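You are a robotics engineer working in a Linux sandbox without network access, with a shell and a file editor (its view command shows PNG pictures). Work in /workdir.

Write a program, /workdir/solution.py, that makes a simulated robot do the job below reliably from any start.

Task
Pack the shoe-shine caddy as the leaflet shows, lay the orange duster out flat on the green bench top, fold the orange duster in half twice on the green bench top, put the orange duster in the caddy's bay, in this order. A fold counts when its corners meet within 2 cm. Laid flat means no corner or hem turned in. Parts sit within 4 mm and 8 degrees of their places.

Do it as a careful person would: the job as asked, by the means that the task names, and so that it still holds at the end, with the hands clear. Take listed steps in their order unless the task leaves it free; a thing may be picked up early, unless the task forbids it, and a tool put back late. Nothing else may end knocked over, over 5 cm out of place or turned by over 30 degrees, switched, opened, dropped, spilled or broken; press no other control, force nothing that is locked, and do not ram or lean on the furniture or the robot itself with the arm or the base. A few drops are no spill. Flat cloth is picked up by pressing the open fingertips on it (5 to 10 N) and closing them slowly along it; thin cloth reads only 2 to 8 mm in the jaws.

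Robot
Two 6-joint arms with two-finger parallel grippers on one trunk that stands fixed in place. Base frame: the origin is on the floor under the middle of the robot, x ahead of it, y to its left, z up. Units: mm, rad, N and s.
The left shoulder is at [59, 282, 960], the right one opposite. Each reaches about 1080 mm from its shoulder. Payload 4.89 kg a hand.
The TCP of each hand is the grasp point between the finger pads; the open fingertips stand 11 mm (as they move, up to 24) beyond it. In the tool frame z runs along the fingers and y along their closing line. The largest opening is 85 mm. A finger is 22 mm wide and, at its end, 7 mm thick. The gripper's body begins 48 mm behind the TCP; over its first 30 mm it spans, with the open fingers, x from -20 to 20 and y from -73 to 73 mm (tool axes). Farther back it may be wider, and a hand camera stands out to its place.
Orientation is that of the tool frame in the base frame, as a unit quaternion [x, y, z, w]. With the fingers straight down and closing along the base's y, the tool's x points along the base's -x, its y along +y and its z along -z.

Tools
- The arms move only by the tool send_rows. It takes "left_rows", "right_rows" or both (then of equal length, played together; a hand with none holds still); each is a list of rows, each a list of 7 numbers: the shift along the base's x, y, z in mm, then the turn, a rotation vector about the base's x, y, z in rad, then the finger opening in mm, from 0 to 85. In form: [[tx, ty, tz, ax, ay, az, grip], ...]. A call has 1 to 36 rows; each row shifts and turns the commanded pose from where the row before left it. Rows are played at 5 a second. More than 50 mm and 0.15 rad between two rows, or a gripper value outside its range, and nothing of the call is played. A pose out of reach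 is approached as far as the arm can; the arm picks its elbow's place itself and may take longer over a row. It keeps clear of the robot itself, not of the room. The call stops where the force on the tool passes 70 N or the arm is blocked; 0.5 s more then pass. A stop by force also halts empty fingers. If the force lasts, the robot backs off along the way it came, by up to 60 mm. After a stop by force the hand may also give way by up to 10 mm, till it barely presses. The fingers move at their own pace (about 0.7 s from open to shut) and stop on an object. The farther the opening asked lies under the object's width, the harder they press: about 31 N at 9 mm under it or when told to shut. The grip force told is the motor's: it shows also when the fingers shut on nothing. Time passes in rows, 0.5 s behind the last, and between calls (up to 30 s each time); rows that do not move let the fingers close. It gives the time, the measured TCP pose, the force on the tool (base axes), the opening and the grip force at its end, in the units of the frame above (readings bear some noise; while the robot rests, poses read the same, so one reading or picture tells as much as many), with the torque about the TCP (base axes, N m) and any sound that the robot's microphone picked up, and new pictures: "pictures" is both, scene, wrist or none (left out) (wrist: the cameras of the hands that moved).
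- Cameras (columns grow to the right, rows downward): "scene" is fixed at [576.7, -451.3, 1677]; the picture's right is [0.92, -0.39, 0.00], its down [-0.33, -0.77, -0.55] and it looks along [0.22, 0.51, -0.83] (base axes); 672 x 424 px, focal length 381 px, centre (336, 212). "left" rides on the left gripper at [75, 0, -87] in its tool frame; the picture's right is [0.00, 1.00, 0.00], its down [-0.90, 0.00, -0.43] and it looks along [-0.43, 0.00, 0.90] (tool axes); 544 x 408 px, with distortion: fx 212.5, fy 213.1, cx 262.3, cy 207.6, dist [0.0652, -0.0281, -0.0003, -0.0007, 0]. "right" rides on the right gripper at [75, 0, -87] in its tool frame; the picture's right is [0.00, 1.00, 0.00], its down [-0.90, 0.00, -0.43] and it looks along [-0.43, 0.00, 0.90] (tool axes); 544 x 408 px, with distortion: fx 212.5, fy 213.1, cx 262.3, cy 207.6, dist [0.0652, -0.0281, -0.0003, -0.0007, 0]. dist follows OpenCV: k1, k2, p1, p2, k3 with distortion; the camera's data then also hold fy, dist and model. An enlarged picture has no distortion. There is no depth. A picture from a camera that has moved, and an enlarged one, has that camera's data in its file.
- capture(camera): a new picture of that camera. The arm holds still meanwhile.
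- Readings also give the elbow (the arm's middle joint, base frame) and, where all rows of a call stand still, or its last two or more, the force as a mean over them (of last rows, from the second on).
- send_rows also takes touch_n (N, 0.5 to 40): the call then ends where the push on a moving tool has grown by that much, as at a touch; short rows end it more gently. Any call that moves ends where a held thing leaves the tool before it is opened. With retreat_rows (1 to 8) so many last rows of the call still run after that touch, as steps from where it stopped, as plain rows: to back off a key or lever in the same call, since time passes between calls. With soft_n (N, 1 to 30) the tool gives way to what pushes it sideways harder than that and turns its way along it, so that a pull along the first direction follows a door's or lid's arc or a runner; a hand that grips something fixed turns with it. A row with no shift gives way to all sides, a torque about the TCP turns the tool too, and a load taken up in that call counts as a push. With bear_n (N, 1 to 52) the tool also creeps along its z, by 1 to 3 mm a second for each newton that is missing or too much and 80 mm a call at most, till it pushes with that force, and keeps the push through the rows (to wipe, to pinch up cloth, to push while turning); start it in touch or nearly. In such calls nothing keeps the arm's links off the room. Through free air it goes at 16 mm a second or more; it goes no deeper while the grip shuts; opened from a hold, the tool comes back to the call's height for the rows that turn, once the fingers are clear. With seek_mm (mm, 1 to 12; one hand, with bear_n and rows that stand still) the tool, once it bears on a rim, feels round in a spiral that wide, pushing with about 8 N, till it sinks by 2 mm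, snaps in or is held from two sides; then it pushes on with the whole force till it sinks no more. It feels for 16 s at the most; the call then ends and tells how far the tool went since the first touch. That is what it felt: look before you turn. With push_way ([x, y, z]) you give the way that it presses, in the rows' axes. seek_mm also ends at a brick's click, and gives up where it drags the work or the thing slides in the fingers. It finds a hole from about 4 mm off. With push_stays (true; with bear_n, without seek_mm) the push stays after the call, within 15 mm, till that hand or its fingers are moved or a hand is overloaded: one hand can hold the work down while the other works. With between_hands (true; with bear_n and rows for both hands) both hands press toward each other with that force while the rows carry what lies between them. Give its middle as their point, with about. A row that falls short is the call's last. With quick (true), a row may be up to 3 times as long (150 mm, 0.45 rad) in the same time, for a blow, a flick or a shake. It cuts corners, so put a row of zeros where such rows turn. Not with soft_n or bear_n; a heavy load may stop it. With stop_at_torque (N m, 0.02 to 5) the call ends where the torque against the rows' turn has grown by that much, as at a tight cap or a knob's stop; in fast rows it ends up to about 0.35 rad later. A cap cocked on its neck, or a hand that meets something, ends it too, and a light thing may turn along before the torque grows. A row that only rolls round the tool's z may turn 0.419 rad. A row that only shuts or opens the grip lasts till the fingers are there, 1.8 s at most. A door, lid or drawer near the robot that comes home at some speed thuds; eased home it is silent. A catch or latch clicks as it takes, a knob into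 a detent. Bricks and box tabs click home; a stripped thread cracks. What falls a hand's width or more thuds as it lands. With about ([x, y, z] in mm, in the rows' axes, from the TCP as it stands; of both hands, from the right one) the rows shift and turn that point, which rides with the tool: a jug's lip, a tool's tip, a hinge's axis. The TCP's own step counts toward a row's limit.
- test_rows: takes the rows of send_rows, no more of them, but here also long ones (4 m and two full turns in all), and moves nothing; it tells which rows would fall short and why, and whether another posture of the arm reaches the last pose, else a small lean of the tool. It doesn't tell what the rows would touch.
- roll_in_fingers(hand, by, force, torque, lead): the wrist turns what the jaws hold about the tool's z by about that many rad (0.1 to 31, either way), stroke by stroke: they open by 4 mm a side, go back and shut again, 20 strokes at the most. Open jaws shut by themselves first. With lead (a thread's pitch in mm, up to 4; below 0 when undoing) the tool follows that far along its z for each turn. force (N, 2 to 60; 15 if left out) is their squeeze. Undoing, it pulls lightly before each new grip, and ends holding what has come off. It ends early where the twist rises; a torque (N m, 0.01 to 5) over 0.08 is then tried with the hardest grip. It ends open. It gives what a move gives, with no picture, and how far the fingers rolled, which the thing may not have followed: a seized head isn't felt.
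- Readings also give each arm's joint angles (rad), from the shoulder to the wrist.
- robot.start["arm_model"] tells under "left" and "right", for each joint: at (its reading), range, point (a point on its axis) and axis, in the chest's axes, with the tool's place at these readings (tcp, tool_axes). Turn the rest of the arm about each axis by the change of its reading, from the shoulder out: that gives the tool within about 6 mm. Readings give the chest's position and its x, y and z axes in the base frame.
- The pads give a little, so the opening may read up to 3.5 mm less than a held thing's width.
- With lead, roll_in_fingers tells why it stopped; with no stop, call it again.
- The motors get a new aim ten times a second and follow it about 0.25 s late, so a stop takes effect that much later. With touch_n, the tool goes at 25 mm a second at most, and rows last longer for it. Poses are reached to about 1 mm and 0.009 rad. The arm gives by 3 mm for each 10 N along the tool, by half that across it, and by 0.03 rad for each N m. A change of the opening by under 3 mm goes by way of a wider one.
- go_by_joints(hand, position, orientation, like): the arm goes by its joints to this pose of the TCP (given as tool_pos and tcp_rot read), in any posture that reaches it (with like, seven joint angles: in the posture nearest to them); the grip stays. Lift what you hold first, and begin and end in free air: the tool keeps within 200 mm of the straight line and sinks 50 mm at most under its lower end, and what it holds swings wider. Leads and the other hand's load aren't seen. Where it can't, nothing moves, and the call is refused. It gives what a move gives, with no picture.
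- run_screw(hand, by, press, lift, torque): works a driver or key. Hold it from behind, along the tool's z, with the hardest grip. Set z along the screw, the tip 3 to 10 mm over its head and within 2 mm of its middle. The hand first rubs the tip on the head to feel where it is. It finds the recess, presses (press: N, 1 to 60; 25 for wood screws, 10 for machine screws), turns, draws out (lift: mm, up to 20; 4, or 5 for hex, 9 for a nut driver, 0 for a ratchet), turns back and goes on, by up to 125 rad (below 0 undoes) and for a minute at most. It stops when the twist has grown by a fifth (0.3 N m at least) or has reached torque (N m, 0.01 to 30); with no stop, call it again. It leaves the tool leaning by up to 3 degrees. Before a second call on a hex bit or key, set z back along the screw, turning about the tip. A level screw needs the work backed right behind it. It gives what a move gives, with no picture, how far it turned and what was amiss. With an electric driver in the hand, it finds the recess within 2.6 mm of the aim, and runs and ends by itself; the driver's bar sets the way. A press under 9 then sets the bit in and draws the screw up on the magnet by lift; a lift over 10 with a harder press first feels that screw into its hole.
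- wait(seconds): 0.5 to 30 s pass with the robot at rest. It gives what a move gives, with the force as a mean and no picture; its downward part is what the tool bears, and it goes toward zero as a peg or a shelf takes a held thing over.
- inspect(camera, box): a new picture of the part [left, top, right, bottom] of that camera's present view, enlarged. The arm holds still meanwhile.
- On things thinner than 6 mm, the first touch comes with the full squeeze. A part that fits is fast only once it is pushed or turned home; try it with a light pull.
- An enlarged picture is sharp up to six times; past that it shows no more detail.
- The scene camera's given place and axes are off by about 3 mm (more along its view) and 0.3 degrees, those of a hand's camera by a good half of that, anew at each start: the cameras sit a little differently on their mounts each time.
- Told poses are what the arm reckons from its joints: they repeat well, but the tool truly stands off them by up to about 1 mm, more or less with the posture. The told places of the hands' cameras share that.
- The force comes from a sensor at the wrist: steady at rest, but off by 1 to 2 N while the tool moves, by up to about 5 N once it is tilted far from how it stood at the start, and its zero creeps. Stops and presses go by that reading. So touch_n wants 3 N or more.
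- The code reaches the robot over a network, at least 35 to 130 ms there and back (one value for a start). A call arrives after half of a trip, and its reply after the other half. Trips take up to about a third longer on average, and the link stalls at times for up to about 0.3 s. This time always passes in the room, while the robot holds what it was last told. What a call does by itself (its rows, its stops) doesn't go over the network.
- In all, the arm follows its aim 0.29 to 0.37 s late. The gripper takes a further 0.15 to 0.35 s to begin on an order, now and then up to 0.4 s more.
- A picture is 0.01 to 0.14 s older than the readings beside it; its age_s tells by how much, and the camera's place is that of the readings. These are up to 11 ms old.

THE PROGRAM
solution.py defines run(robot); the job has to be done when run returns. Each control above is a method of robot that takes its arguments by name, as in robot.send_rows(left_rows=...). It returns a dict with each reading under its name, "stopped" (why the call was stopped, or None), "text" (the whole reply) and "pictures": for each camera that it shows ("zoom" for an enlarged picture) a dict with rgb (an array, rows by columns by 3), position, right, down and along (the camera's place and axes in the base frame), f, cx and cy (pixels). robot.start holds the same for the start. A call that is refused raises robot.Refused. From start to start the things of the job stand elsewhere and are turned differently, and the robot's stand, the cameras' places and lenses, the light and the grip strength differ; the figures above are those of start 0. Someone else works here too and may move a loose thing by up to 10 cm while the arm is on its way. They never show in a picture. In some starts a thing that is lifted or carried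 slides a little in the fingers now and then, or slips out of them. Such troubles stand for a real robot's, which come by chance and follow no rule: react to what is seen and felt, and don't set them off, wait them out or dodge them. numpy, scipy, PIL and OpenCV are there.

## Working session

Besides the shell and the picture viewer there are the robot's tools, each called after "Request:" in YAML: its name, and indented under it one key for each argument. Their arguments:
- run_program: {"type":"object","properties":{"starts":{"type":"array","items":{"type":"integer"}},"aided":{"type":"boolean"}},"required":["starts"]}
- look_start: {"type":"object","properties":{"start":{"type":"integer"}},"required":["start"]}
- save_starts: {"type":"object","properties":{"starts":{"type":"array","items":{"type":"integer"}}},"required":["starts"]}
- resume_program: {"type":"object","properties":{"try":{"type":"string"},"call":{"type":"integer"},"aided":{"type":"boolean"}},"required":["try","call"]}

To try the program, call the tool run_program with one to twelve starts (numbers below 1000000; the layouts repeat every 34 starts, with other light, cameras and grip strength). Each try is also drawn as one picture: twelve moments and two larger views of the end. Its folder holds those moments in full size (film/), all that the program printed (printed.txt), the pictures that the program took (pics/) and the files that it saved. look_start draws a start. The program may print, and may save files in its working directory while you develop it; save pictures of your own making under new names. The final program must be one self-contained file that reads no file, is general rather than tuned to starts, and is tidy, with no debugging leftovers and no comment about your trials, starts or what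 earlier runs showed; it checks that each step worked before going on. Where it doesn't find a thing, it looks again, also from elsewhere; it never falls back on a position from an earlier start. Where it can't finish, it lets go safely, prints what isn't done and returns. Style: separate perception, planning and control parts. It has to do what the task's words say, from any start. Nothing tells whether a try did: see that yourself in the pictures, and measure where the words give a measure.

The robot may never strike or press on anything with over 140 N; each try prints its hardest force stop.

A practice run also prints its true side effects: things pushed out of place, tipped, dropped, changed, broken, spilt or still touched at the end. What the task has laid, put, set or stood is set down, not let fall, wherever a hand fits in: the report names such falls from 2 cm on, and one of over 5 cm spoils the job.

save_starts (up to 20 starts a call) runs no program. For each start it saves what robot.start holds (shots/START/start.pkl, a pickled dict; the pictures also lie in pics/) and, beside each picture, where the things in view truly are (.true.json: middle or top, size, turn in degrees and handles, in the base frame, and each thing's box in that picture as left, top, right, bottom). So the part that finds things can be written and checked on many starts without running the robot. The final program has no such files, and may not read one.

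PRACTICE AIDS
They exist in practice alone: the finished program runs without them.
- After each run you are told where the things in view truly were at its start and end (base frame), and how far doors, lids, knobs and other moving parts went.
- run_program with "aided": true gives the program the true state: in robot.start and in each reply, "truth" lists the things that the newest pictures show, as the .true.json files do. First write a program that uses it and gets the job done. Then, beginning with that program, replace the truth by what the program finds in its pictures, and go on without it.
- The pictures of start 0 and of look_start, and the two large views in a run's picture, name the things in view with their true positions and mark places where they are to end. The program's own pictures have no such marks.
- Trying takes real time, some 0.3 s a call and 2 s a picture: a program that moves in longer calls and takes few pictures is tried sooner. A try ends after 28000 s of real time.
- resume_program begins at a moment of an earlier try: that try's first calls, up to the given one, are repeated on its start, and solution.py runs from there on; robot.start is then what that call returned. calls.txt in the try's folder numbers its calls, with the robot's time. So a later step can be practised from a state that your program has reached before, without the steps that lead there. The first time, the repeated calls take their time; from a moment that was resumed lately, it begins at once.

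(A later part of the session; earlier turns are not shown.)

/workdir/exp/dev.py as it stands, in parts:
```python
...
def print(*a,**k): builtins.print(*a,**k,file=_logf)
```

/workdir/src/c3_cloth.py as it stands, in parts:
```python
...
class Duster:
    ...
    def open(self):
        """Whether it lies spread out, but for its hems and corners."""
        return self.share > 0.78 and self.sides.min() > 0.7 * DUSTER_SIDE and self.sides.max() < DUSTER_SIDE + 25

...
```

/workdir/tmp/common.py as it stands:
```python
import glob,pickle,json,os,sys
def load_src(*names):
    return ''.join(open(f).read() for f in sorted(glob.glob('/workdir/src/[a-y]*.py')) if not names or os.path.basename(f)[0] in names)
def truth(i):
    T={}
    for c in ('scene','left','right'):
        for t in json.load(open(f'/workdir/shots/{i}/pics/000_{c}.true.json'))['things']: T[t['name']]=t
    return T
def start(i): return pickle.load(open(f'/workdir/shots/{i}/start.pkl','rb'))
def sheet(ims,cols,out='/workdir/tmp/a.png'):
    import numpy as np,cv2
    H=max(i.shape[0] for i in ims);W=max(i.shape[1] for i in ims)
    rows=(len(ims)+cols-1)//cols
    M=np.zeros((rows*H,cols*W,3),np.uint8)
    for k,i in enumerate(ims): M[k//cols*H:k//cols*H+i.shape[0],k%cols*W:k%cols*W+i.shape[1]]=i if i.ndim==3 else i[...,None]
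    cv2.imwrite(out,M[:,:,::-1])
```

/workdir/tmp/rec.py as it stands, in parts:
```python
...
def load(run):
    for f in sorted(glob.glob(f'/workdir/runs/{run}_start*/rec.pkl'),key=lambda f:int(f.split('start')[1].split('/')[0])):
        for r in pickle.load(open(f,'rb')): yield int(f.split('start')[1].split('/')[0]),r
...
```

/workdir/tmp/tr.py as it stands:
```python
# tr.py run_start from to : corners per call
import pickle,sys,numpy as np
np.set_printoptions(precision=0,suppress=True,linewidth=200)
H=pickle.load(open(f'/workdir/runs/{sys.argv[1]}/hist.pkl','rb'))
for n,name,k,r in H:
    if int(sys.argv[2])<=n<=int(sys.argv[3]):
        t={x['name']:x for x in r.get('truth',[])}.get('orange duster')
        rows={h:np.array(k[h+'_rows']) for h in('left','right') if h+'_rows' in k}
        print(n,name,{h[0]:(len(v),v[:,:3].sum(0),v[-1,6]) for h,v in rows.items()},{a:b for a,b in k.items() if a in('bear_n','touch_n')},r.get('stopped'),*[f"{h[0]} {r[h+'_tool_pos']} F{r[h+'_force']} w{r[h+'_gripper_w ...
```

```bash
cd /workdir; python3 tmp/tr.py 110_start274 296 304 | cut -c1-420; echo; python3 tmp/tr.py 110_start275 213 221| cut -c1-420; echo; python3 tmp/tr.py 110_start282 150 159| cut -c1-420; cat exp/all.py | cut -c1-260
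```

```text
296 send_rows {'l': (16, array([-14.,  11.,  50.]), np.float64(80.0))} {} None l [711.6, 548.1, 804.7] F[-0.5, 0.5, -1.9] w80.3 [[551.0, 564.0, 753.0], [544.0, 576.0, 745.0], [543.0, 583.0, 743.0], [541.0, 578.0, 743.0]]
297 send_rows {'l': (10, array([-88., -23., 268.]), np.float64(85.0))} {} None l [623.6, 524.9, 1072.4] F[-0.2, 0.6, -1.7] w85.1 [[551.0, 564.0, 753.0], [544.0, 576.0, 745.0], [543.0, 583.0, 743.0], [541.0, 578.0, 743.0]]
298 inspect {} {} None [[551.0, 564.0, 753.0], [544.0, 576.0, 745.0], [543.0, 583.0, 743.0], [541.0, 578.0, 743.0]]
299 send_rows {'l': (19, array([-110.,   62., -231.]), np.float64(85.0))} {} None l [514.4, 587.0, 841.6] F[-2.3, 0.4, -0.1] w85.1 [[551.0, 564.0, 753.0], [544.0, 576.0, 745.0], [543.0, 583.0, 743.0], [541.0, 578.0, 743.0]]
300 send_rows {'l': (6, array([  -0.,    0., -101.]), np.float64(85.0))} {} None l [514.3, 587.6, 740.0] F[-2.2, -0.1, 0.0] w85.1 [[551.0, 564.0, 753.0], [544.0, 576.0, 745.0], [543.0, 583.0, 743.0], [541.0, 578.0, 743.0]]
301 send_rows {'l': (13, array([ 51., -32.,  52.]), np.float64(85.0))} {'touch_n': 8} stopped in row 10 (left hand): the force on the tool changed by as much as was asked; the commanded pose now lies on the row's line, as far along as the tool got l [564.4, 555.6, 751.6] F[-2.1, -0.1, -4.0] w85.1 [[551.0, 564.0, 753.0], [544.0, 576.0, 745.0], [543.0, 583.0, 743.0], [541.0, 578.0, 743.0]]
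302 send_rows {'l': (2, array([0., 0., 0.]), np.float64(40.0)), 'r': (2, array([0., 0., 0.]), np.float64(40.0))} {} None l [555.0, 562.2, 737.7] F[-29.7, 20.5, -48.2] w49.6 r [460.3, -379.3, 1081.6] F[-0.3, -0.2, 1.2] w39.7 [[551.0, 564.0, 753.0], [544.0, 576.0, 745.0], [543.0, 583.0, 743.0], [541.0, 578.0, 743.0]]
303 send_rows {'l': (4, array([ 0.,  0., 80.]), np.float64(40.0))} {} stopped in row 3 (left hand): the force on the tool passed its limit at 88 N (the readings are from after the stop); the commanded pose is now the measured one l [555.0, 562.5, 736.7] F[2.3, 4.3, -17.5] w46.7 [[551.0, 564.0, 753.0], [544.0, 576.0, 745.0], [543.0, 583.0, 743.0], [541.0, 578.0, 743.0]]
304 send_rows {'l': (20, array([ 75., -33., 336.]), np.float64(85.0))} {} None l [630.7, 526.8, 1077.6] F[-0.7, 0.8, -1.2] w85.1 [[550.0, 564.0, 753.0], [543.0, 576.0, 745.0], [543.0, 583.0, 743.0], [541.0, 578.0, 743.0]]

213 send_rows {'l': (28, array([-160.,   89.,   50.]), np.float64(80.0))} {} None l [552.0, 507.2, 804.4] F[-0.3, 0.1, -0.4] w80.5 [[398.0, 558.0, 737.0], [394.0, 534.0, 748.0], [393.0, 532.0, 754.0], [402.0, 554.0, 725.0]]
214 send_rows {'l': (10, array([-91.,   2., 268.]), np.float64(85.0))} {} None l [461.1, 508.7, 1072.2] F[-0.1, 0.2, -0.2] w85.1 [[398.0, 558.0, 737.0], [394.0, 534.0, 748.0], [393.0, 532.0, 754.0], [402.0, 554.0, 725.0]]
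215 inspect {} {} None [[398.0, 558.0, 737.0], [394.0, 534.0, 748.0], [393.0, 532.0, 754.0], [402.0, 554.0, 725.0]]
216 send_rows {'l': (18, array([ -93.,   52., -230.]), np.float64(85.0))} {} None l [367.4, 560.7, 841.8] F[2.2, 2.9, -3.7] w85.1 [[398.0, 558.0, 737.0], [394.0, 534.0, 748.0], [393.0, 532.0, 754.0], [402.0, 554.0, 725.0]]
217 send_rows {'l': (6, array([   0.,    0., -102.]), np.float64(85.0))} {} None l [368.0, 560.1, 740.6] F[2.2, 2.5, -4.0] w85.1 [[398.0, 558.0, 737.0], [394.0, 534.0, 748.0], [393.0, 532.0, 754.0], [402.0, 554.0, 725.0]]
218 send_rows {'l': (12, array([ 48., -35.,  51.]), np.float64(85.0))} {'touch_n': 8} stopped in row 9 (left hand): the force on the tool changed by as much as was asked; the commanded pose now lies on the row's line, as far along as the tool got l [416.4, 525.5, 751.0] F[1.8, 3.5, -7.0] w85.1 [[398.0, 558.0, 737.0], [394.0, 534.0, 748.0], [393.0, 532.0, 754.0], [402.0, 554.0, 725.0]]
219 send_rows {'l': (2, array([0., 0., 0.]), np.float64(40.0)), 'r': (2, array([0., 0., 0.]), np.float64(40.0))} {} None l [408.9, 531.7, 740.2] F[-24.7, 12.8, -63.6] w57.6 r [390.7, -481.0, 1119.6] F[0.1, -0.5, 0.6] w39.6 [[398.0, 558.0, 737.0], [394.0, 534.0, 748.0], [393.0, 532.0, 754.0], [402.0, 554.0, 725.0]]
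220 send_rows {'l': (4, array([ 0.,  0., 80.]), np.float64(40.0))} {} stopped in row 2 (left hand): the force on the tool passed its limit at 83 N (the readings are from after the stop); the commanded pose is now the measured one l [408.4, 532.6, 738.4] F[4.6, 4.4, -12.1] w52.7 [[398.0, 558.0, 737.0], [394.0, 534.0, 748.0], [393.0, 532.0, 754.0], [402.0, 554.0, 725.0]]
221 send_rows {'l': (20, array([ 70., -39., 334.]), np.float64(85.0))} {} stopped in row 3 (left hand): the force on the tool passed its limit at 76 N (the readings are from after the stop); the commanded pose is now the measured one l [412.8, 526.7, 750.8] F[1.8, 2.5, -3.7] w81.2 [[398.0, 558.0, 737.0], [394.0, 534.0, 748.0], [393.0, 532.0, 754.0], [402.0, 554.0, 725.0]]

150 send_rows {'l': (4, array([ -1.,  -1., -26.]), np.float64(80.0))} {'touch_n': 6} None l [620.2, 536.5, 754.3] F[0.6, -0.5, 0.2] w80.3 [[474.0, 640.0, 741.0], [447.0, 613.0, 748.0], [456.0, 626.0, 749.0], [472.0, 630.0, 743.0]]
151 send_rows {'l': (16, array([-20.,  17.,  51.]), np.float64(80.0))} {} None l [599.7, 553.5, 805.0] F[0.1, -1.0, -0.5] w80.3 [[457.0, 639.0, 734.0], [434.0, 609.0, 728.0], [442.0, 623.0, 729.0], [456.0, 629.0, 734.0]]
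152 send_rows {'l': (11, array([-91.,   2., 267.]), np.float64(85.0))} {} None l [509.4, 555.3, 1071.6] F[0.9, -0.2, -0.6] w85.0 [[457.0, 639.0, 734.0], [434.0, 609.0, 728.0], [442.0, 623.0, 729.0], [456.0, 629.0, 734.0]]
153 inspect {} {} None [[457.0, 639.0, 734.0], [434.0, 609.0, 728.0], [442.0, 623.0, 729.0], [456.0, 629.0, 734.0]]
154 send_rows {'l': (18, array([ -84.,   92., -230.]), np.float64(85.0))} {} None l [424.7, 646.8, 842.3] F[1.9, -2.5, 1.4] w85.0 [[457.0, 639.0, 734.0], [434.0, 609.0, 728.0], [442.0, 623.0, 729.0], [456.0, 629.0, 734.0]]
155 send_rows {'l': (6, array([   0.,    0., -102.]), np.float64(85.0))} {} None l [424.5, 646.7, 740.5] F[2.7, -2.9, 1.7] w85.0 [[457.0, 639.0, 734.0], [434.0, 609.0, 728.0], [442.0, 623.0, 729.0], [456.0, 629.0, 734.0]]
156 send_rows {'l': (12, array([ 38., -46.,  51.]), np.float64(85.0))} {'touch_n': 8} stopped in row 9 (left hand): the force on the tool changed by as much as was asked; the commanded pose now lies on the row's line, as far along as the tool got l [462.5, 601.6, 751.2] F[1.9, -2.2, -0.7] w85.0 [[457.0, 639.0, 734.0], [434.0, 609.0, 728.0], [442.0, 623.0, 729.0], [456.0, 629.0, 734.0]]
157 send_rows {'l': (2, array([0., 0., 0.]), np.float64(40.0)), 'r': (2, array([0., 0., 0.]), np.float64(40.0))} {} None l [458.0, 607.7, 743.2] F[-12.1, 14.0, -37.3] w64.7 r [459.8, -379.9, 1079.9] F[-0.6, 0.0, 0.5] w40.6 [[457.0, 639.0, 734.0], [434.0, 609.0, 728.0], [442.0, 623.0, 729.0], [456.0, 629.0, 734.0]]
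158 send_rows {'l': (4, array([ 0.,  0., 80.]), np.float64(40.0))} {} stopped in row 3 (left hand): the force on the tool passed its limit at 96 N (the readings are from after the stop); the commanded pose is now the measured one l [460.0, 605.9, 745.8] F[-5.3, 12.8, -30.3] w71.4 [[457.0, 639.0, 734.0], [434.0, 609.0, 728.0], [442.0, 623.0, 729.0], [456.0, 629.0, 734.0]]
159 send_rows {'l': (19, array([ 60., -44., 326.]), np.float64(85.0))} {} None l [521.5, 557.6, 1077.7] F[0.9, -0.2, 0.2] w85.0 [[456.0, 640.0, 734.0], [434.0, 610.0, 728.0], [442.0, 623.0, 727.0], [456.0, 631.0, 735.0]]
SPY=PLACE=None; STRAY=[]; SEEN=[]; REC=[]; CUR={}; BUDGET=[1500,4200]; VERB=0
np.set_printoptions(precision=1,suppress=True,linewidth=200)
def ints(a): return np.round(a).astype(int).tolist()
def own(): return np.array(SPY.truth['orange duster']['own_corners'])
def which(p):
    d=np.linalg.norm(own()[:,:2]-p[:2],axis=1); return f'{d.argmin()}' if d.min()<22 else '-'
def gaps(way):
    C=own(); pairs=min(([(0,1),(2,3)],[(0,3),(1,2)]),key=lambda ps:sum(np.linalg.norm(C[i]-C[j]) for i,j in ps))
    out=[]
    for i,j in sorted(pairs,key=lambda p:-C[p[0],1]):
        v=(C[i]-C[j])*np.sign(C[i,2]-C[j,2]+1e-3); out.append(ints([v[:2]@way,v[:2]@left_of(way),v[2]]))
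    return out
def spreadof(): C=own(); return f'SPREAD {np.linalg.norm(C[:,None]-C,axis=2).max():.0f} xy {np.linalg.norm(C[:,None,:2]-C[:,:2],axis=2).max():.0f}'
def packet(way,spine):
    C=own(); P=(C-C[C[:,2].argmin()])[np.argsort(C[:,2])]; return spreadof(),ints(np.c_[P[:,:2]@way,P[:,:2]@spine,P[:,2]][1:])
def record(kind,**k):
    t=SPY.truth['orange duster']; REC.append(dict(kind=kind,after=dict(n=SPY.n,C=own(),open=t['lies_open'],top=t['top_z']),**k)); pickle.dump(REC,open('rec.pkl','wb'))
def closeup(F,d,loose,kind):
    tip=d.tip_toward(loose); z=F.scene.floor_at(d.middle); h=F.place.nearer_hand(tip)
    if F.place.go_to_look(h,tip-15*unit(loose),270):
        F.hands.close_up(h,Prism.disc(62,z,z+20,tuple(tip-25*unit(loose))).corners); REC[-1]['close']=dict(n=SPY.n,C=own(),mount=F.hands.mounts[h],z=z); pickle.dump(REC,open('rec.pkl','wb'))
def keep(tag,part,sights,xy):
    sc=PLACE.scene
    STRAY.append(dict(tag=tag,n=SPY.n,name=part.name,xy=xy,truth=SPY.truth.get(part.name),caddy=sc.caddy,bench=sc.bench,leaflet=[(f,(p.half_length,p.half_width,p.low,p.high,p.rounding,p.middle)) for f,p in sc.leaflet],
        parts=[(p.frame,p.hole,p.packed) for p in sc.parts],sights=[{k:v for k,v in s.__dict__.items() if k not in('tones','likeness')} for s in sights])); pickle.dump(STRAY,open('stray.pkl','wb'))
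def note(tag,part=None,*a):
    try: note_(tag,part,*a)
    except Exception as e: print('note failed',tag,repr(e))
    if tag in('seen','trip') and (SPY.n>BUDGET[0] or time.time()-SPY.t0>BUDGET[1]): raise KeyError('budget')
def note_(tag,part=None,*a):
    R=SPY; H=PLACE.hands; t=R.truth.get(part.name) if part else None; head=f"[{R.n} {R.last['clock']:.0f} r{time.time()-R.t0:.0f}] {tag} {part.name if part else ''}"
    if tag=='pick':
        fr,found,st=a; g=st.grasp
        print(head,f"yaw {st.pose.yaw:.2f} open {st.opening} found {found:.2f} moved",fr[:2,3]-part.frame[:2,3],'err',out_of(fr,part.kind.middle)-t['centre'], '' if part.kind.round else f"{np.degrees(wrap(yaw_of(fr)-np.radians(t['yaw']),np.pi)):.1f}")
    elif tag=='gripped': print(head,R.last[a[0]+'_gripper_width'],R.last[a[0]+'_gripper_force'],R.last[a[0]+'_force'])
    elif tag=='held':
        hold,found,st=a; g=st.grasp; pose=H.pose(g.hand); nom=pose.frame@g.hold; now=pose.frame@hold
        print(head,f'found {found:.2f} tip {st.tip:.2f} foot shift',now[:3,3]-nom[:3,3],f'tilt {np.degrees(np.arccos(min(1,now[:3,2]@nom[:3,2]))):.1f}','true',(t['centre']-out_of(nom,g.kind.middle),t['tilt']))
        R.extra.append((R.n,part.name,pose.frame,g.hold,H.mounts[g.hand],H.width(g.hand),t))
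    elif tag=='caddy':
        c=R.truth['shoe-shine caddy']; print(head,f'found {a[1]:.2f} moved',a[0][:2,3]-PLACE.scene.caddy[:2,3],'err',a[0][:2,3]-c['centre'][:2],f'yaw {np.degrees(yaw_of(a[0])):.2f}')
    elif tag in('down','seek','slide'): print(head,H.pose(a[0]).pos-a[1].pos,R.last[a[0]+'_force'],R.last[a[0]+'_ft_torque'],(a[2] or '')[:30])
    elif tag=='surveyed': print(head,[(p.name[:3]+p.name[-3:],None if p.frame is None else np.round(np.linalg.norm(p.frame[:2,3]-R.truth[p.name]['centre'][:2]),1).item()) for p in PLACE.scene.loose if p.frame is None or np.linalg.norm(p.frame[:2,3]-R.truth[p.n
    elif tag=='wide': keep(tag,part,*a); print(head,len(a[0]),'spot err',a[1]-t['centre'][:2],'true z',t['centre'][2],'tilt',t['tilt'])
    elif tag=='cores': pass
    elif tag=='stray':
        sights,xy,fits=a; keep(tag,part,sights,xy)
        print(head,len(sights),'spot err',xy-t['centre'][:2],*[f"| err {out_of(fr,part.kind.middle)-t['centre']} tilt {np.degrees(tilt_of(fr)):.0f} merit {me:.2f} found {fo:.2f}" for fr,me,fo in fits])
    elif tag=='trip':
        p=a[0]; print(head,p and f'{p.pick.grasp.hand} pitch {p.pick.grasp.pitch:.2f} grip {p.pick.grasp.grip:.0f} seats {p.seats} put tilt {tilt_of(p.put.frame):.1f} cost {p.cost:.0f}')
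    elif tag=='left':
        c=R.truth['shoe-shine caddy']
        print(head,f'packed {part.packed} found {a[2]:.2f}',a[1][:2,3]-PLACE.scene.seat(part)[:2,3],'true in caddy',turn2(-np.radians(c['yaw']+90))@(np.array(t['centre'][:2])-c['centre'][:2])-part.hole,'foot',t['foot_top_z'][0],'tilt',t['tilt'])
    elif tag=='seen':
        d=a[0]; t=R.truth['orange duster']; C=own(); SEEN.append((R.n,d.outline,t,H.mounts))
        if d.open: x=f"in {d.turned_in:.0f} true {ints(np.linalg.norm(C-np.roll(C,-1,0),axis=1)-270)} z {ints(C[:,2]-741)}"
        elif min(d.misfit(270,135),d.misfit(135,135))<25: x=f"{ints(np.r_[d.sides,d.diagonals])} box {ints(d.box[0])} top {t['top_z']}"
        else: x=' '.join(f'{which(k.tip)}:{k.score:.1f}' for k in d.corners[:4])
        print(head,f"{d.share:.2f}/{t['lies_open']}",x,'' if d.whole else 'CUT')
    elif tag=='plan': CUR['plan']=' '.join(f"{h[0]}:{which(p.edge)}" for h,p in a[0].pinches.items())
    elif tag=='pinched': print(head,CUR['plan'],*[f"w{H.width(h)} g{H.squeeze(h):.0f}" for h,p in a[0].pinches.items()])
    elif tag=='laid': CUR['w']=H.width(next(iter(a[0].paths))); print(head,CUR['w'])
    elif tag=='flaw': print('    wipe',f"{np.degrees(wrap(angle_of(a[0].way)-a[1].yaw)):.0f}deg",ints([d for _,d in a[0].spots]))
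    elif tag=='flat': print('FLAT')
    elif tag=='turned': CUR['spine']=a[1]
    elif tag=='neaten':
        d,way,length,F=a; rims,out=d.lanes(way); curls=[int(d.curl(r,out)) for r in rims]
        if length>200: record('fold1',way=way); print('FOLD1',curls,*gaps(way),d.is_folded(length,F.slack))
        else: record('fold2',way=way,spine=CUR['spine']); print('FOLD2',curls if (rims[0]-rims[2])@CUR['spine']<0 else curls[::-1],*packet(way,CUR['spine']),d.is_folded(length,F.slack))
    elif tag=='pushed':
        d,pk,push=a; spine,way=pk.folds[0],-pk.folds[1]; CUR['way'],CUR['spine']=way,spine; b=PLACE.scene.bench[0]; e=push.result
        print('PUSHED',*packet(way,spine),f'turn {push.turn:.2f} by',ints(push.shift),'off',ints(pk.middle-e.middle),f'{wrap(angle_of(spine)-angle_of(e.folds[0])):.2f} over {b-pk.corners[0,0]:.0f} true',ints(b-own()[0,0]),'z',ints(own()[0,2]-741))
    elif tag=='scooped':
        s=a[0]; print('SCOOPED',spreadof(),s.hand[0],f'w{H.width(s.hand)} lean {np.linalg.norm(s.lean):.2f} psi {angle_of(s.lean):.2f} depth',ints((s.point-own()[:,:2])@unit(s.lean)))
    elif tag=='drawn': print('    drawn',spreadof(),H.width(a[0].hand))
    elif tag=='stowed':
        s,path,d,F=a; T=turn2(path[-1].yaw-s.yaw); way,spine=T@CUR['way'],T@CUR['spine']; record('stow',way=way,spine=spine)
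        print('STOWED',*packet(way,spine),f'turn {path[-1].yaw-s.yaw:.1f} low {tip_of(path[-1])[2]-752:.0f} wall',ints(BAY.side_distance(into(F.scene.caddy,np.c_[d.outline,0*d.outline[:,0]])).max()),'box',ints(d.box[0]),'mis',int(d.misfit(135,135)),'top',R.tru
    else: print(head,*a)
def job(place): Packer(place).pack(); print('PACKED'); Folder(place).finish(); print('DONE')
def run(robot):
    global SPY,PLACE
    SPY=R=Spy(robot); PLACE=place=Workplace(R); R.extra=[]; sc=place.scene
    try:
        place.get_bearings(); b=np.array(R.truth['green bench top']['top'][:2])
        print('bench',b,'err',sc.bench-b+[355,695],'caddy err',sc.caddy[:2,3]-b+[135,110],'leaflet',len(sc.leaflet))
        job(place)
    except (Trouble,KeyError) as e: print('GAVE UP',repr(e))
    except Exception:
        import traceback; print(traceback.format_exc())
    finally:
        pickle.dump(R.extra,open('extra.pkl','wb')); pickle.dump(SEEN,open('seen.pkl','wb')); R.save(); print('real',time.time()-R.t0)
```

```bash
cd /workdir; cat src/b_shapes.py | sed -n 1,125p; for s in 273 274 275 276 277 278 279 281 282 283 286 289; do head -1 runs/110_start$s/dev.txt; grep -h "SCOOPED\|STOWED\|drawn" runs/110_start$s/dev.txt | cut -c1-220; done
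```

```text
# ======================================================================================
# Known shapes and colours
# ======================================================================================

# Brightness, red over green and blue over green: logarithms, counted from the bench's.
COLOURS = {
    "green": (0.0, 0.0, 0.0), "wood": (0.42, 0.32, -0.08), "cream": (0.65, 0.23, 0.15),
    "black": (-1.15, 0.27, 0.17), "brown": (-0.45, 0.82, -0.38), "red": (-0.55, 1.35, 0.14),
    "blue": (-0.45, -0.12, 0.70), "orange": (-0.05, 0.98, -0.72),
}
# Sides in the shade are lit by the bench or the caddy.
SHADED = {"green": (-0.9, -0.05, -0.08), "wood": (-0.6, 0.48, -0.38), "cream": (0.25, 0.24, 0.0),
          "black": (-1.8, 0.03, 0.0), "brown": (-1.07, 0.7, -0.45)}
METAL = (0.4, 0.24, 0.17)  # where it does not mirror what it lies on


@dataclass(frozen=True)
class Kind:
    """A kind of part. Its frame is in the middle of its foot; the last piece is its top."""
    name: str
    colours: tuple
    size: tuple
    pieces: tuple
    grips: tuple  # heights over the foot that the fingertips may reach down to
    holes: tuple  # in the caddy's frame
    band: tuple = ()  # the heights between which it has another colour than its own, and that colour

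    @property
    def cap(self):
        return self.pieces[-1]

    @property
    def round(self):
        return self.cap.half_length == self.cap.half_width

    @property
    def foot(self):
        length, width = np.array(self.size) / 2
        return Prism(length, width, 0.0, self.cap.high, width * self.round)

    @property
    def middle(self):
        return self.cap.high / 2 * UP

    def coat(self, colour):
        """The part roughly, as prisms of one colour each."""
        low, high, second = self.band or (0, 0, None)
        layers = ((0, low, colour), (low, high, second), (high, self.cap.high, colour))
        return [(replace(self.foot, low=a, high=b), paint) for a, b, paint in layers if b > a]

    @property
    def bulk(self):
        """Prisms that enclose the part, each from the foot up."""
        if self is not DAUBER:
            return [replace(self.foot, high=self.cap.high + 1)]
        return [replace(self.foot, high=self.cap.low + 1), Prism.disc(self.cap.rounding + 0.6, 0, self.cap.high + 1)]

    def width_at(self, grip):
        return 2 * max(piece.half_width for piece in self.bulk if piece.high > grip)


BRUSH = Kind("buffing brush", ("black", "brown"), (95, 30),
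             (Prism(47.3, 15, 0, 17, 1.5), Prism(46.5, 14, 20, 35, 3.5)), (14, 19), ((157, 55), (157, -55)))
POT = Kind("cream pot", ("blue", "red"), (36, 36),
           (Prism.disc(16.5, 0.5, 10), Prism.disc(17.3, 10, 28), Prism.disc(17.7, 35, 46.5)), (22, 33),
           ((102, 86), (102, -86)), (10, 28, "cream"))
DAUBER = Kind("dauber", ("black", "brown", "cream"), (24, 24),
              (Prism.disc(12, 0, 15), Prism.disc(12, 34, 39), Prism.disc(10.2, 40, 55.3)), (30, 42),
              ((102, 40), (102, 0), (102, -40)), (39, 55.3, "wood"))
TIN = Kind("wax tin", ("black", "brown", "cream"), (52, 52),
           (Prism.disc(25.5, 0, 15), Prism.disc(26, 16, 25.5)), (13,), ((35, 72), (35, 0), (35, -72)),
           (0, 15, "metal"))
LEAFLET_ORDER = (BRUSH, POT, DAUBER, TIN)
# A brush that has rolled over is handled as a block whose top is the face that lies uppermost.
BRUSH_ON_ITS_SIDE = Kind("buffing brush", (), (95, 35), (Prism(47.3, 17.5, 0, 29.5, 2),), (9,), ())
BRUSH_ON_ITS_BACK = Kind("buffing brush", (), (95, 30), (Prism(47.3, 15, 0, 35, 2),), (14,), ())

# The caddy's frame is in the middle of its foot, x running from the bay to the holes.
CADDY_FLOOR, CADDY_TOP = 12.0, 22.0
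HOLE_PLAY = 1.0
HOLE_BLOCK = Prism.box((-1, 185), (-120, 120), (0, CADDY_TOP))
BAY_BLOCK = Prism.box((-185, -1), (-120, 120), (0, 36))
BAY = Prism.box((-178, -8), (-113, 113), (0, CADDY_FLOOR))
BAY_WALLS = tuple(Prism.box(xs, ys, (0, 36)) for xs, ys in (
    ((-185, -178), (-120, 120)), ((-8, -1), (-120, 120)),
    ((-185, -1), (-120, -113)), ((-185, -1), (113, 120))))

# The room's frame is at the front right corner of the bench top.
FAR = 3000.0
BENCH_SIZE = np.array([710.0, 1390.0])
BENCH_TOP = Prism.box((-FAR, FAR), (-FAR, FAR), (-FAR, 0))
WALLS = (Prism.box((-FAR, FAR), (-FAR, -130), (0, FAR)), Prism.box((BENCH_SIZE[0], FAR), (-FAR, FAR), (0, FAR)))
WALL_SHELF = Prism.box((-FAR, -265), (-FAR, 12), (640, FAR))
ANY_PART = (frame_at(BENCH_Z * UP), Prism.box((-FAR, FAR), (-FAR, FAR), (0, DAUBER.cap.high)))
LEAFLET_WIDTH, LEAFLET_SLOPE = 420.0, 0.48

DUSTER_SIDE = 270.0

FINGER_HALF = 11.0


def fingertip(width):
    """How far the fingertips stand beyond the TCP."""
    return float(np.interp(width, (0, 28, 40, 56, 70, 85), (24, 23.5, 22.3, 20, 16.5, 11)))


def finger_pieces(width):
    """The fingers and the palm, in the tool frame."""
    tip, pad = fingertip(width), width / 2
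    one_side = ((11, (pad, pad + 7), (tip - 37, tip)), (11, (pad, pad + 14), (tip - 38, tip - 7)),
                (14, (pad + 2, pad + 31), (tip - 57, tip - 38)), (19.5, (8, pad + 12), (-90, tip - 46)),
                (9, (pad + 12, max(pad + 29, 62)), (-92, tip - 57)))
    return [Prism.box((-half, half), side * np.array(ys), zs)
            for half, ys, zs in one_side for side in (-1, 1)] + [Prism.box((-18, 18), (-38, 38), (-100, -44))]


WRIST_PIECES = (Prism.disc(38, -230, -92), Prism.box((58, 98), (-15, 15), (-124, -78)),
                Prism.box((-58, -33), (-19, 19), (-129, -78)))
# The whole hand more roughly, with z running from the fingers to the wrist.
HAND_BULK = (Prism.box((-14, 14), (-42, 42), (-24, 15)), Prism.box((-20, 20), (-64, 64), (15, 92)),
             Prism.disc(42, 78, 230), Prism.box((-98, 58), (-19, 19), (78, 129)))
TRUNK = [(np.eye(4), Prism.box((-200, x), (-y, y), (0, z))) for x, y, z in ((130, 480, 960), (156, 546, 806))]
CAMERA_IN_TOOL = np.array([75.0, 0.0, -87.0])
bench [630.   0.] err [-7. -1.] caddy err [-0.6 -1.4] leaflet 2
bench [930. 100.] err [ 1. -1.] caddy err [1.3 1.1] leaflet 2
bench [780.  50.] err [ 3. -3.] caddy err [ 0.6 -0.8] leaflet 2
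bench [730. 100.] err [1. 3.] caddy err [2.1 1. ] leaflet 2
bench [880.  50.] err [-5.  1.] caddy err [-0.4  0.3] leaflet 2
bench [580. 150.] err [-5. -3.] caddy err [-1.  -1.1] leaflet 2
bench [830.  50.] err [-7.  5.] caddy err [-1.8  1.7] leaflet 2
bench [630. 100.] err [-3. -1.] caddy err [ 0.5 -0.9] leaflet 2
bench [830. 100.] err [1. 3.] caddy err [0.7 1.3] leaflet 2
bench [980.   0.] err [-1. -1.] caddy err [0.8 1.3] leaflet 2
SCOOPED SPREAD 22 xy 22 l w3.8 lean 1.35 psi -0.86 depth [30, 23, 32, 27]
    drawn SPREAD 22 xy 21 3.8
STOWED SPREAD 28 xy 28 [[-4, 6, 2], [-28, -2, 3], [-2, 7, 3]] turn 0.1 low 39 wall -14 box [140, 143] mis 17 top 780.0 skew 2 True
bench [880. 100.] err [-5.  3.] caddy err [-1.4 -0.1] leaflet 2
bench [780. 150.] err [-1.  1.] caddy err [-0.9 -0.6] leaflet 2
SCOOPED SPREAD 33 xy 33 l w4.1 lean 1.35 psi -0.65 depth [33, 27, 20, 28]
    drawn SPREAD 33 xy 33 4.1
STOWED SPREAD 34 xy 32 [[-7, -11, 2], [-10, -4, 3], [-30, -12, 9]] turn -0.1 low 34 wall -7 box [139, 146] mis 6 top 777.0 skew 0 True
```

```bash
cd /workdir; ls runs | cut -d_ -f1 | uniq -c | tail -32 | tr '\n' ' '; echo; for d in runs/110_start* ; do echo == $d; grep -h "FOLD\|FLAT\|seen\|PUSHED\|laid" $d/dev.txt | grep -A3 -B1 "FOLD\|laid" | grep "FOLD\|box\|PUSHED\|laid" | sed -E 's/^\[([0-9]+) [0-9]+ r[0-9]+\] seen /\1/' | cut -c1-170; done; cat tmp/sh.py; cat tmp/sv.py
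```

```text
      1 076       1 077       1 078       1 079       1 080       1 081       1 082       1 083       1 084       1 085       1 086       1 087       1 088      12 089      12 090       1 094       1 095       1 096       1 097      12 098       1 099       1 100       1 101       1 102       1 103       1 104      12 105       1 106       1 107       2 108       1 109      12 110 
== runs/110_start273
207 0.51/0.52 [264, 132, 275, 130, 300, 299] box [277, 138] top 764.0 
FOLD1 [22, 0, 13] [-11, 2, 21] [-6, -5, 15] True
215 0.51/0.52 [271, 133, 273, 131, 305, 299] box [277, 138] top 759.0 
FOLD1 [9, 0, 13] [2, 0, 14] [-6, -5, 15] True
[225 551 r1155] laid  5.2
229 0.25/0.26 [135, 136, 133, 132, 191, 188] box [137, 141] top 778.0 
FOLD2 [0, 23, 7] SPREAD 42 xy 22 [[-5, 19, 4], [2, -1, 9], [-19, 8, 37]] True
238 0.25/0.26 [134, 136, 132, 133, 190, 187] box [136, 142] top 781.0 
FOLD2 [19, 0, 0] SPREAD 46 xy 24 [[-5, 20, 5], [1, -1, 9], [-21, 12, 40]] True
247 0.25/0.26 [133, 137, 132, 134, 191, 188] box [136, 141] top 757.0 
FOLD2 [0, 0, 0] SPREAD 18 xy 10 [[1, -2, 8], [-3, 1, 8], [-9, 0, 16]] True
257 0.25/0.27 [134, 137, 132, 133, 192, 188] box [137, 142] top 757.0 
PUSHED SPREAD 18 xy 9 [[1, -2, 8], [-2, 2, 9], [-8, 0, 16]] turn 0.00 by [1, 60] off [0, -4] 0.03 over -131 true -132 z 16
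275 0.26/0.27 [132, 129, 135, 133, 188, 186] box [140, 138] top 758.0 
== runs/110_start274
120 0.51/0.51 [265, 133, 282, 121, 301, 302] box [286, 139] top 767.0 
FOLD1 [22, 0, 23] [-15, 30, 23] [-8, 9, 1] True
134 0.52/0.52 [271, 123, 282, 132, 299, 311] box [287, 140] top 760.0 
FOLD1 [0, 0, 0] [11, 15, 17] [-8, 11, 1] True
[141 339 r601] laid  2.4
FOLD2 [0, 89, 0] SPREAD 135 xy 135 [[-134, -8, 4], [-7, 6, 10], [-15, -12, 16]] False
248 0.52/0.51 [267, 134, 277, 129, 305, 299] box [280, 139] top 758.0 
FOLD1 [0, 0, 0] [-3, -4, 1] [17, -13, 15] True
[255 625 r1179] laid  4.8
259 0.26/0.27 [139, 129, 133, 128, 185, 188] box [142, 140] top 762.0 
FOLD2 [8, 34, 20] SPREAD 26 xy 23 [[0, 0, 0], [-6, 3, 2], [-16, 16, 13]] True
282 0.26/0.28 [139, 129, 132, 131, 186, 189] box [143, 139] top 758.0 
FOLD2 [0, 0, 13] SPREAD 22 xy 20 [[0, 0, 0], [-6, -1, 2], [-19, 4, 9]] True
292 0.26/0.27 [131, 138, 128, 133, 189, 186] box [139, 144] top 763.0 
PUSHED SPREAD 22 xy 20 [[0, 0, 0], [-7, -1, 2], [-20, 4, 9]] turn 0.73 by [-159, 50] off [16, 9] -0.12 over 20 true 10 z 13
298 0.26/0.28 [131, 138, 128, 132, 188, 186] box [139, 143] top 758.0 
== runs/110_start275
132 0.51/0.52 [263, 132, 276, 133, 301, 300] box [281, 138] top 754.0 
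FOLD1 [19, 0, 0] [-4, 3, 2] [3, -8, 1] True
140 0.51/0.52 [264, 132, 277, 134, 302, 300] box [281, 137] top 753.0 
FOLD1 [0, 0, 0] [-5, -4, 0] [3, -8, 1] True
[147 353 r621] laid  10.1
151 0.27/0.28 [138, 138, 135, 133, 192, 193] box [145, 141] top 763.0 
FOLD2 [0, 19, 16] SPREAD 36 xy 30 [[-4, -5, 0], [-23, -2, 11], [-30, 0, 19]] False
167 0.27/0.28 [138, 137, 134, 134, 191, 193] box [144, 141] top 760.0 
FOLD2 [18, 14, 0] SPREAD 33 xy 27 [[-3, -4, 0], [-22, -2, 12], [-27, -1, 19]] True
183 0.27/0.27 [138, 137, 135, 134, 192, 193] box [145, 141] top 759.0 
FOLD2 [17, 14, 0] SPREAD 32 xy 27 [[-5, -5, 0], [-24, -3, 11], [-27, -2, 17]] False
199 0.27/0.28 [137, 138, 134, 135, 192, 193] box [144, 141] top 759.0 
FOLD2 [0, 14, 0] SPREAD 31 xy 26 [[-5, -5, 0], [-24, -3, 10], [-26, -3, 16]] True
209 0.27/0.28 [138, 138, 136, 135, 192, 194] box [145, 142] top 759.0 
PUSHED SPREAD 29 xy 25 [[-4, -6, 0], [-22, -5, 10], [-24, -6, 16]] turn 0.00 by [10, 59] off [-2, -6] 0.03 over -134 true -140 z 0
215 0.27/0.28 [129, 136, 136, 135, 194, 184] box [140, 145] top 759.0 
== runs/110_start276
248 0.48/0.48 [269, 121, 278, 110, 303, 290] box [282, 137] top 786.0 
FOLD1 [27, 25, 77] [-17, 44, 30] [76, -8, 15] False
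283 0.53/0.52 [258, 127, 273, 147, 294, 303] box [287, 148] top 758.0 
== runs/110_start277
159 0.51/0.52 [275, 129, 274, 131, 305, 303] box [279, 138] top 754.0 
FOLD1 [0, 0, 0] [15, -23, 1] [-2, 6, 1] True
[167 402 r750] laid  3.0
171 0.23/0.24 [116, 136, 117, 132, 177, 178] box [129, 141] top 793.0 
FOLD2 [27, 55, 43] SPREAD 79 xy 68 [[-21, 15, 1], [-61, 35, 40], [-45, 26, 51]] True
215 0.26/0.26 [125, 147, 131, 115, 173, 191] box [142, 151] top 780.0 
FOLD2 [83, 0, 0] SPREAD 50 xy 50 [[-17, 29, 2], [-7, 50, 3], [20, 30, 33]] False
231 0.26/0.27 [123, 149, 134, 118, 176, 192] box [144, 153] top 776.0 
FOLD2 [0, 37, 0] SPREAD 57 xy 52 [[35, -12, 0], [-6, 24, 2], [27, 39, 25]] False
FOLD2 [0, 11, 0] SPREAD 54 xy 54 [[38, -11, 0], [-6, 24, 2], [38, 17, 5]] False
== runs/110_start278
128 0.51/0.52 [273, 132, 274, 130, 303, 303] box [278, 137] top 755.0 
FOLD1 [0, 0, 0] [0, 2, 1] [-1, -2, 4] True
[138 340 r739] laid  4.1
142 0.27/0.27 [132, 135, 136, 134, 188, 192] box [143, 139] top 763.0 
FOLD2 [0, 19, 0] SPREAD 17 xy 17 [[1, -17, 2], [-1, -17, 4], [-5, -3, 6]] True
152 0.27/0.27 [133, 133, 137, 134, 188, 192] box [143, 138] top 760.0 
FOLD2 [0, 0, 9] SPREAD 17 xy 17 [[1, -17, 1], [-1, -16, 3], [-4, -3, 9]] True
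162 0.27/0.27 [134, 138, 135, 133, 193, 189] box [139, 144] top 760.0 
PUSHED SPREAD 16 xy 16 [[2, -16, 1], [0, -16, 3], [-4, -3, 9]] turn 0.00 by [0, 60] off [2, -4] -0.02 over -184 true -190 z 15
168 0.26/0.26 [131, 126, 135, 134, 184, 187] box [140, 140] top 757.0 
== runs/110_start279
276 0.53/0.52 [269, 131, 286, 137, 310, 307] box [290, 143] top 758.0 
FOLD1 [0, 0, 0] [17, -1, 5] [10, -6, 10] False
279 0.54/0.52 [271, 133, 288, 138, 311, 309] box [291, 144] top 758.0 
== runs/110_start281
274 0.51/0.51 [270, 131, 276, 132, 301, 305] box [278, 137] top 765.0 
FOLD1 [0, 0, 33] [2, -3, 2] [-14, -15, 8] True
289 0.51/0.52 [273, 132, 274, 132, 302, 305] box [278, 137] top 755.0 
FOLD1 [0, 0, 0] [2, -3, 2] [-8, -11, 3] True
[296 723 r1374] laid  5.9
300 0.26/0.27 [135, 136, 135, 131, 189, 190] box [139, 141] top 758.0 
== runs/110_start282
96 0.52/0.52 [271, 137, 276, 134, 308, 303] box [278, 141] top 752.0 
FOLD1 [32, 0, 0] [-4, 11, 4] [2, -2, 6] True
110 0.52/0.53 [272, 137, 277, 133, 308, 304] box [279, 140] top 752.0 
FOLD1 [0, 0, 0] [0, 10, 2] [3, -3, 6] True
[117 274 r458] laid  5.1
121 0.26/0.28 [137, 135, 134, 134, 191, 191] box [140, 140] top 766.0 
FOLD2 [0, 15, 16] SPREAD 23 xy 20 [[-10, 0, 2], [-20, 1, 11], [-5, 8, 13]] True
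137 0.26/0.27 [136, 135, 135, 134, 192, 189] box [139, 141] top 762.0 
FOLD2 [0, 0, 0] SPREAD 18 xy 15 [[-10, -1, 2], [-15, -4, 10], [-5, 5, 10]] True
147 0.27/0.3 [126, 133, 134, 149, 189, 194] box [143, 156] top 762.0 
PUSHED SPREAD 39 xy 38 [[-10, 0, 2], [-31, -22, 7], [-17, -15, 8]] turn 0.61 by [-218, 100] off [25, 0] -0.18 over 4 true 2 z 0
153 0.27/0.29 [140, 134, 134, 130, 186, 195] box [143, 152] top 760.0 
== runs/110_start283
84 0.51/0.51 [267, 131, 274, 132, 301, 300] box [278, 138] top 760.0 
FOLD1 [11, 0, 0] [-4, 3, 7] [-12, 0, 15] True
[91 234 r381] laid  3.5
95 0.26/0.27 [135, 134, 133, 132, 189, 189] box [143, 141] top 772.0 
FOLD2 [0, 17, 15] SPREAD 22 xy 21 [[4, 7, 1], [-2, 2, 2], [-16, -2, 5]] True
111 0.26/0.28 [135, 131, 133, 133, 188, 188] box [142, 142] top 760.0 
FOLD2 [0, 0, 0] SPREAD 21 xy 21 [[4, 6, 1], [-2, 2, 2], [-15, -4, 4]] True
121 0.26/0.27 [136, 132, 133, 132, 188, 189] box [142, 142] top 758.0 
PUSHED SPREAD 21 xy 21 [[3, 4, 2], [-3, 1, 3], [-16, -6, 5]] turn 0.41 by [-128, 50] off [12, 0] -0.08 over 25 true 23 z -6
133 0.25/0.25 [121, 142, 131, 118, 173, 187] box [140, 143] top 780.0 
== runs/110_start286
92 0.50/0.51 [269, 125, 275, 131, 305, 296] box [279, 137] top 755.0 
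FOLD1 [0, 0, 6] [4, 8, 3] [5, -9, 3] True
[99 241 r406] laid  2.3
103 0.25/0.26 [130, 135, 126, 131, 187, 182] box [141, 139] top 783.0 
FOLD2 [0, 67, 73] SPREAD 66 xy 50 [[-6, -3, 4], [5, 13, 11], [-40, 35, 42]] True
132 0.25/0.26 [132, 131, 133, 130, 182, 189] box [140, 142] top 782.0 
FOLD2 [74, 56, 0] SPREAD 45 xy 45 [[-5, 3, 5], [27, 30, 7], [13, 2, 13]] True
160 0.26/0.27 [146, 111, 133, 123, 175, 189] box [149, 138] top 769.0 
FOLD2 [13, 31, 0] SPREAD 89 xy 89 [[-4, 2, 3], [71, 42, 6], [15, 3, 10]] False
FOLD2 [0, 0, 26] SPREAD 105 xy 104 [[-4, 1, 2], [15, 3, 11], [76, 59, 12]] False
== runs/110_start289
106 0.52/0.51 [268, 134, 284, 129, 306, 304] box [286, 140] top 759.0 
FOLD1 [0, 0, 9] [6, 9, 17] [-14, -6, 17] True
[113 275 r477] laid  3.2
117 0.26/0.27 [137, 131, 136, 136, 191, 192] box [145, 140] top 769.0 
FOLD2 [0, 18, 15] SPREAD 31 xy 30 [[-13, 3, 3], [-9, -14, 5], [-29, -9, 10]] False
133 0.26/0.27 [137, 129, 136, 136, 190, 190] box [143, 142] top 762.0 
FOLD2 [0, 9, 0] SPREAD 34 xy 32 [[-13, 3, 3], [-9, -14, 5], [-29, -16, 12]] True
143 0.26/0.27 [135, 135, 128, 135, 190, 187] box [142, 142] top 762.0 
PUSHED SPREAD 34 xy 33 [[-8, -15, 3], [-12, 1, 5], [-27, -19, 11]] turn 0.74 by [-172, 50] off [4, 9] -0.11 over 32 true 35 z -4
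155 0.26/0.27 [131, 139, 130, 128, 184, 189] box [139, 146] top 777.0 
# sh.py cols w run kinds [filter]: picture and shadow map, turned so that `way` points up
from common import *
import rec
exec(load_src('a','b','c'))
def views(run,kind,cond='1',key='after'):
  cache={}
  for s,r in rec.load(run):
    if r['kind'] in kind and key in r and eval(cond):
        d=f'/workdir/runs/{run}_start{s}'
        if s not in cache: cache={s:({n:p for n,c,p,t in pickle.load(open(d+'/log.pkl','rb')) if c=='zoom'},{x[0]:x for x in pickle.load(open(d+'/seen.pkl','rb'))})}
        L,S=cache[s]; n,o,t,m=S[r[key]['n']]; v=View(L[n]); g=Grid(o.min(0)-20,o.max(0)+20,1.0); z={'fold1':744,'fold2':748,'stow':760}.get(r['kind'],742); rgb=v.sample(v.rgb,g.points(z))
        mask=np.zeros(g.shape,np.uint8); cv2.fillPoly(mask,[np.round(g.cell(o))[:,::-1].astype(np.int32)],1)
        yield s,r,n,v,z,Duster(o,True,partial(g.read,thin_shadows(rgb,mask>0))),np.array(t['own_corners'])
if __name__=='__main__':
  cols,w,run,kind=int(sys.argv[1]),int(sys.argv[2]),sys.argv[3],sys.argv[4].split(','); ims=[]
  for s,r,n,v,z,d,C in views(run,kind,*sys.argv[5:]):
    way=r['way']; c=d.tips.mean(0); R=np.ptp(d.outline@left_of(way))/2+10; Q=np.ptp(d.outline@way)/2+10; k=2*R/w
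    u,x=np.mgrid[Q:-Q:-k,R:-R:-k]; P=c+u[...,None]*way+x[...,None]*left_of(way)
    im=v.sample(v.rgb,np.dstack([P,0*u+z])).copy(); sh=np.clip(d.shadows(P)*1000,0,255).astype(np.uint8); sh=np.dstack([sh,sh,sh*(sh<100)]).astype(np.uint8)
    for q in C:
        y,x=(Q-(q[:2]-c)@way)/k,(R-(q[:2]-c)@left_of(way))/k
        cv2.circle(im,(int(x),int(y)),2,(0,0,255),-1); cv2.putText(im,f'{q[2]-z+5:.0f}',(int(x)+2,int(y)+12),0,.35,(255,255,255))
    cv2.putText(sh,f"{s}/{n} {r.get('width','')}",(2,len(sh)-4),0,.45,(0,255,255)); ims.append(np.vstack([im,sh]))
  sheet(ims,cols)
# sv.py cols w run_start:n,n,.. ... : rectified looks at the duster with its true corners (robot at the bottom)
from common import *
exec(load_src('a','b','c'))
cols,w=int(sys.argv[1]),int(sys.argv[2]); ims=[]
for spec in sys.argv[3:]:
    r,ns=spec.split(':'); d=f'/workdir/runs/{r}'; ns=[int(x) for x in ns.split(',')]
    L={n:p for n,c,p,t in pickle.load(open(d+'/log.pkl','rb')) if c=='zoom' and n in ns}; S={x[0]:x for x in pickle.load(open(d+'/seen.pkl','rb'))}
    for n in ns:
        _,o,t,m=S[n]; v=View(L[n]); c=(o.min(0)+o.max(0))/2; R=max(np.ptp(o,axis=0).max()/2+12,90); k=2*R/w; z=float(os.environ.get('Z',742))
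        u,x=np.mgrid[R:-R:-k,R:-R:-k]; P=np.dstack([c[0]+u,c[1]+x,0*u+z]); im=v.sample(v.rgb,P).copy()
        for i,q in enumerate(np.array(t['own_corners'])):
            p=v.on_plane(v.project(q[None]),z)[0]; y,x=(R-(p[0]-c[0]))/k,(R-(p[1]-c[1]))/k
            cv2.circle(im,(int(x),int(y)),2,(0,0,255),-1); cv2.putText(im,f'{i}:{q[2]-741:.0f}',(int(np.clip(x+2,0,w-40)),int(np.clip(y+12,10,w-4))),0,.4,(255,255,255))
        cv2.putText(im,f"{r[-2:]}/{n}",(w//2-25,w//2),0,.5,(0,0,0)); ims.append(im)
sheet(ims,cols)
```

```bash
cd /workdir/tmp; python3 sh.py 8 240 110 fold2 "np.linalg.norm(r['after']['C'][:,None]-r['after']['C'],axis=2).max()<45"; python3 -c "
import pickle
H=pickle.load(open('/workdir/runs/110_start283/hist.pkl','rb'))
print([t for t in H[110][3]['truth'] if 'duster' in t['name']])"; cat rec.py
```

```text
[{'name': 'orange duster', 'centre': [776.0, 319.0, 744.0], 'corners': [[689.0, 280.0, 744.0], [813.0, 225.0, 742.0], [870.0, 349.0, 741.0], [744.0, 406.0, 741.0]], 'top_z': 760.0, 'own_corners': [[744.0, 406.0, 741.0], [735.0, 394.0, 745.0], [751.0, 407.0, 742.0], [745.0, 403.0, 743.0]], 'lies_open': 0.28}]
import pickle,sys,glob,numpy as np
np.set_printoptions(linewidth=200)
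def I(a): return np.round(a).astype(int).tolist()
def load(run):
    for f in sorted(glob.glob(f'/workdir/runs/{run}_start*/rec.pkl'),key=lambda f:int(f.split('start')[1].split('/')[0])):
        for r in pickle.load(open(f,'rb')): yield int(f.split('start')[1].split('/')[0]),r
def shape(s,yaw):
    # corners ordered: far-left, far-right, near-right, near-left
    C=s['C']; R=np.array([[np.cos(yaw),-np.sin(yaw)],[np.sin(yaw),np.cos(yaw)]]); P=(C[:,:2]-C[:,:2].mean(0))@R
    o=np.argsort(-((np.arctan2(P[:,1],P[:,0])-np.pi/2)%(2*np.pi))); C=C[o]
    S=np.linalg.norm(C-np.roll(C,-1,0),axis=1)-270
    return f"{s['open']:.2f} far{S[0]:4.0f} R{S[1]:4.0f} L{S[3]:4.0f} near{S[2]:4.0f} z{I(C[:2,2]-741)}{I(C[2:,2]-741)}"
if __name__=='__main__':
    rows=[]
    for s,r in load(sys.argv[1]):
        if r['kind']=='spread' and 'released' in r and 'after' in r and r['after']['open']>.8:
            rows.append((r['flip']>.5,r['unpinch'],r['stroke'],r['clear'],f"{s:2}/{r['after']['n']:3} f{r['flip']:4} u{r['unpinch']:d}s{r['stroke']:d} c{r['clear']} D{r['draw']} from {r['before']['open']:.2f} | {shape(r['released'],r['yaw'])} | {shape(r['after'],r['yaw'])}"))
    for r in sorted(rows): print(r[-1])
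```

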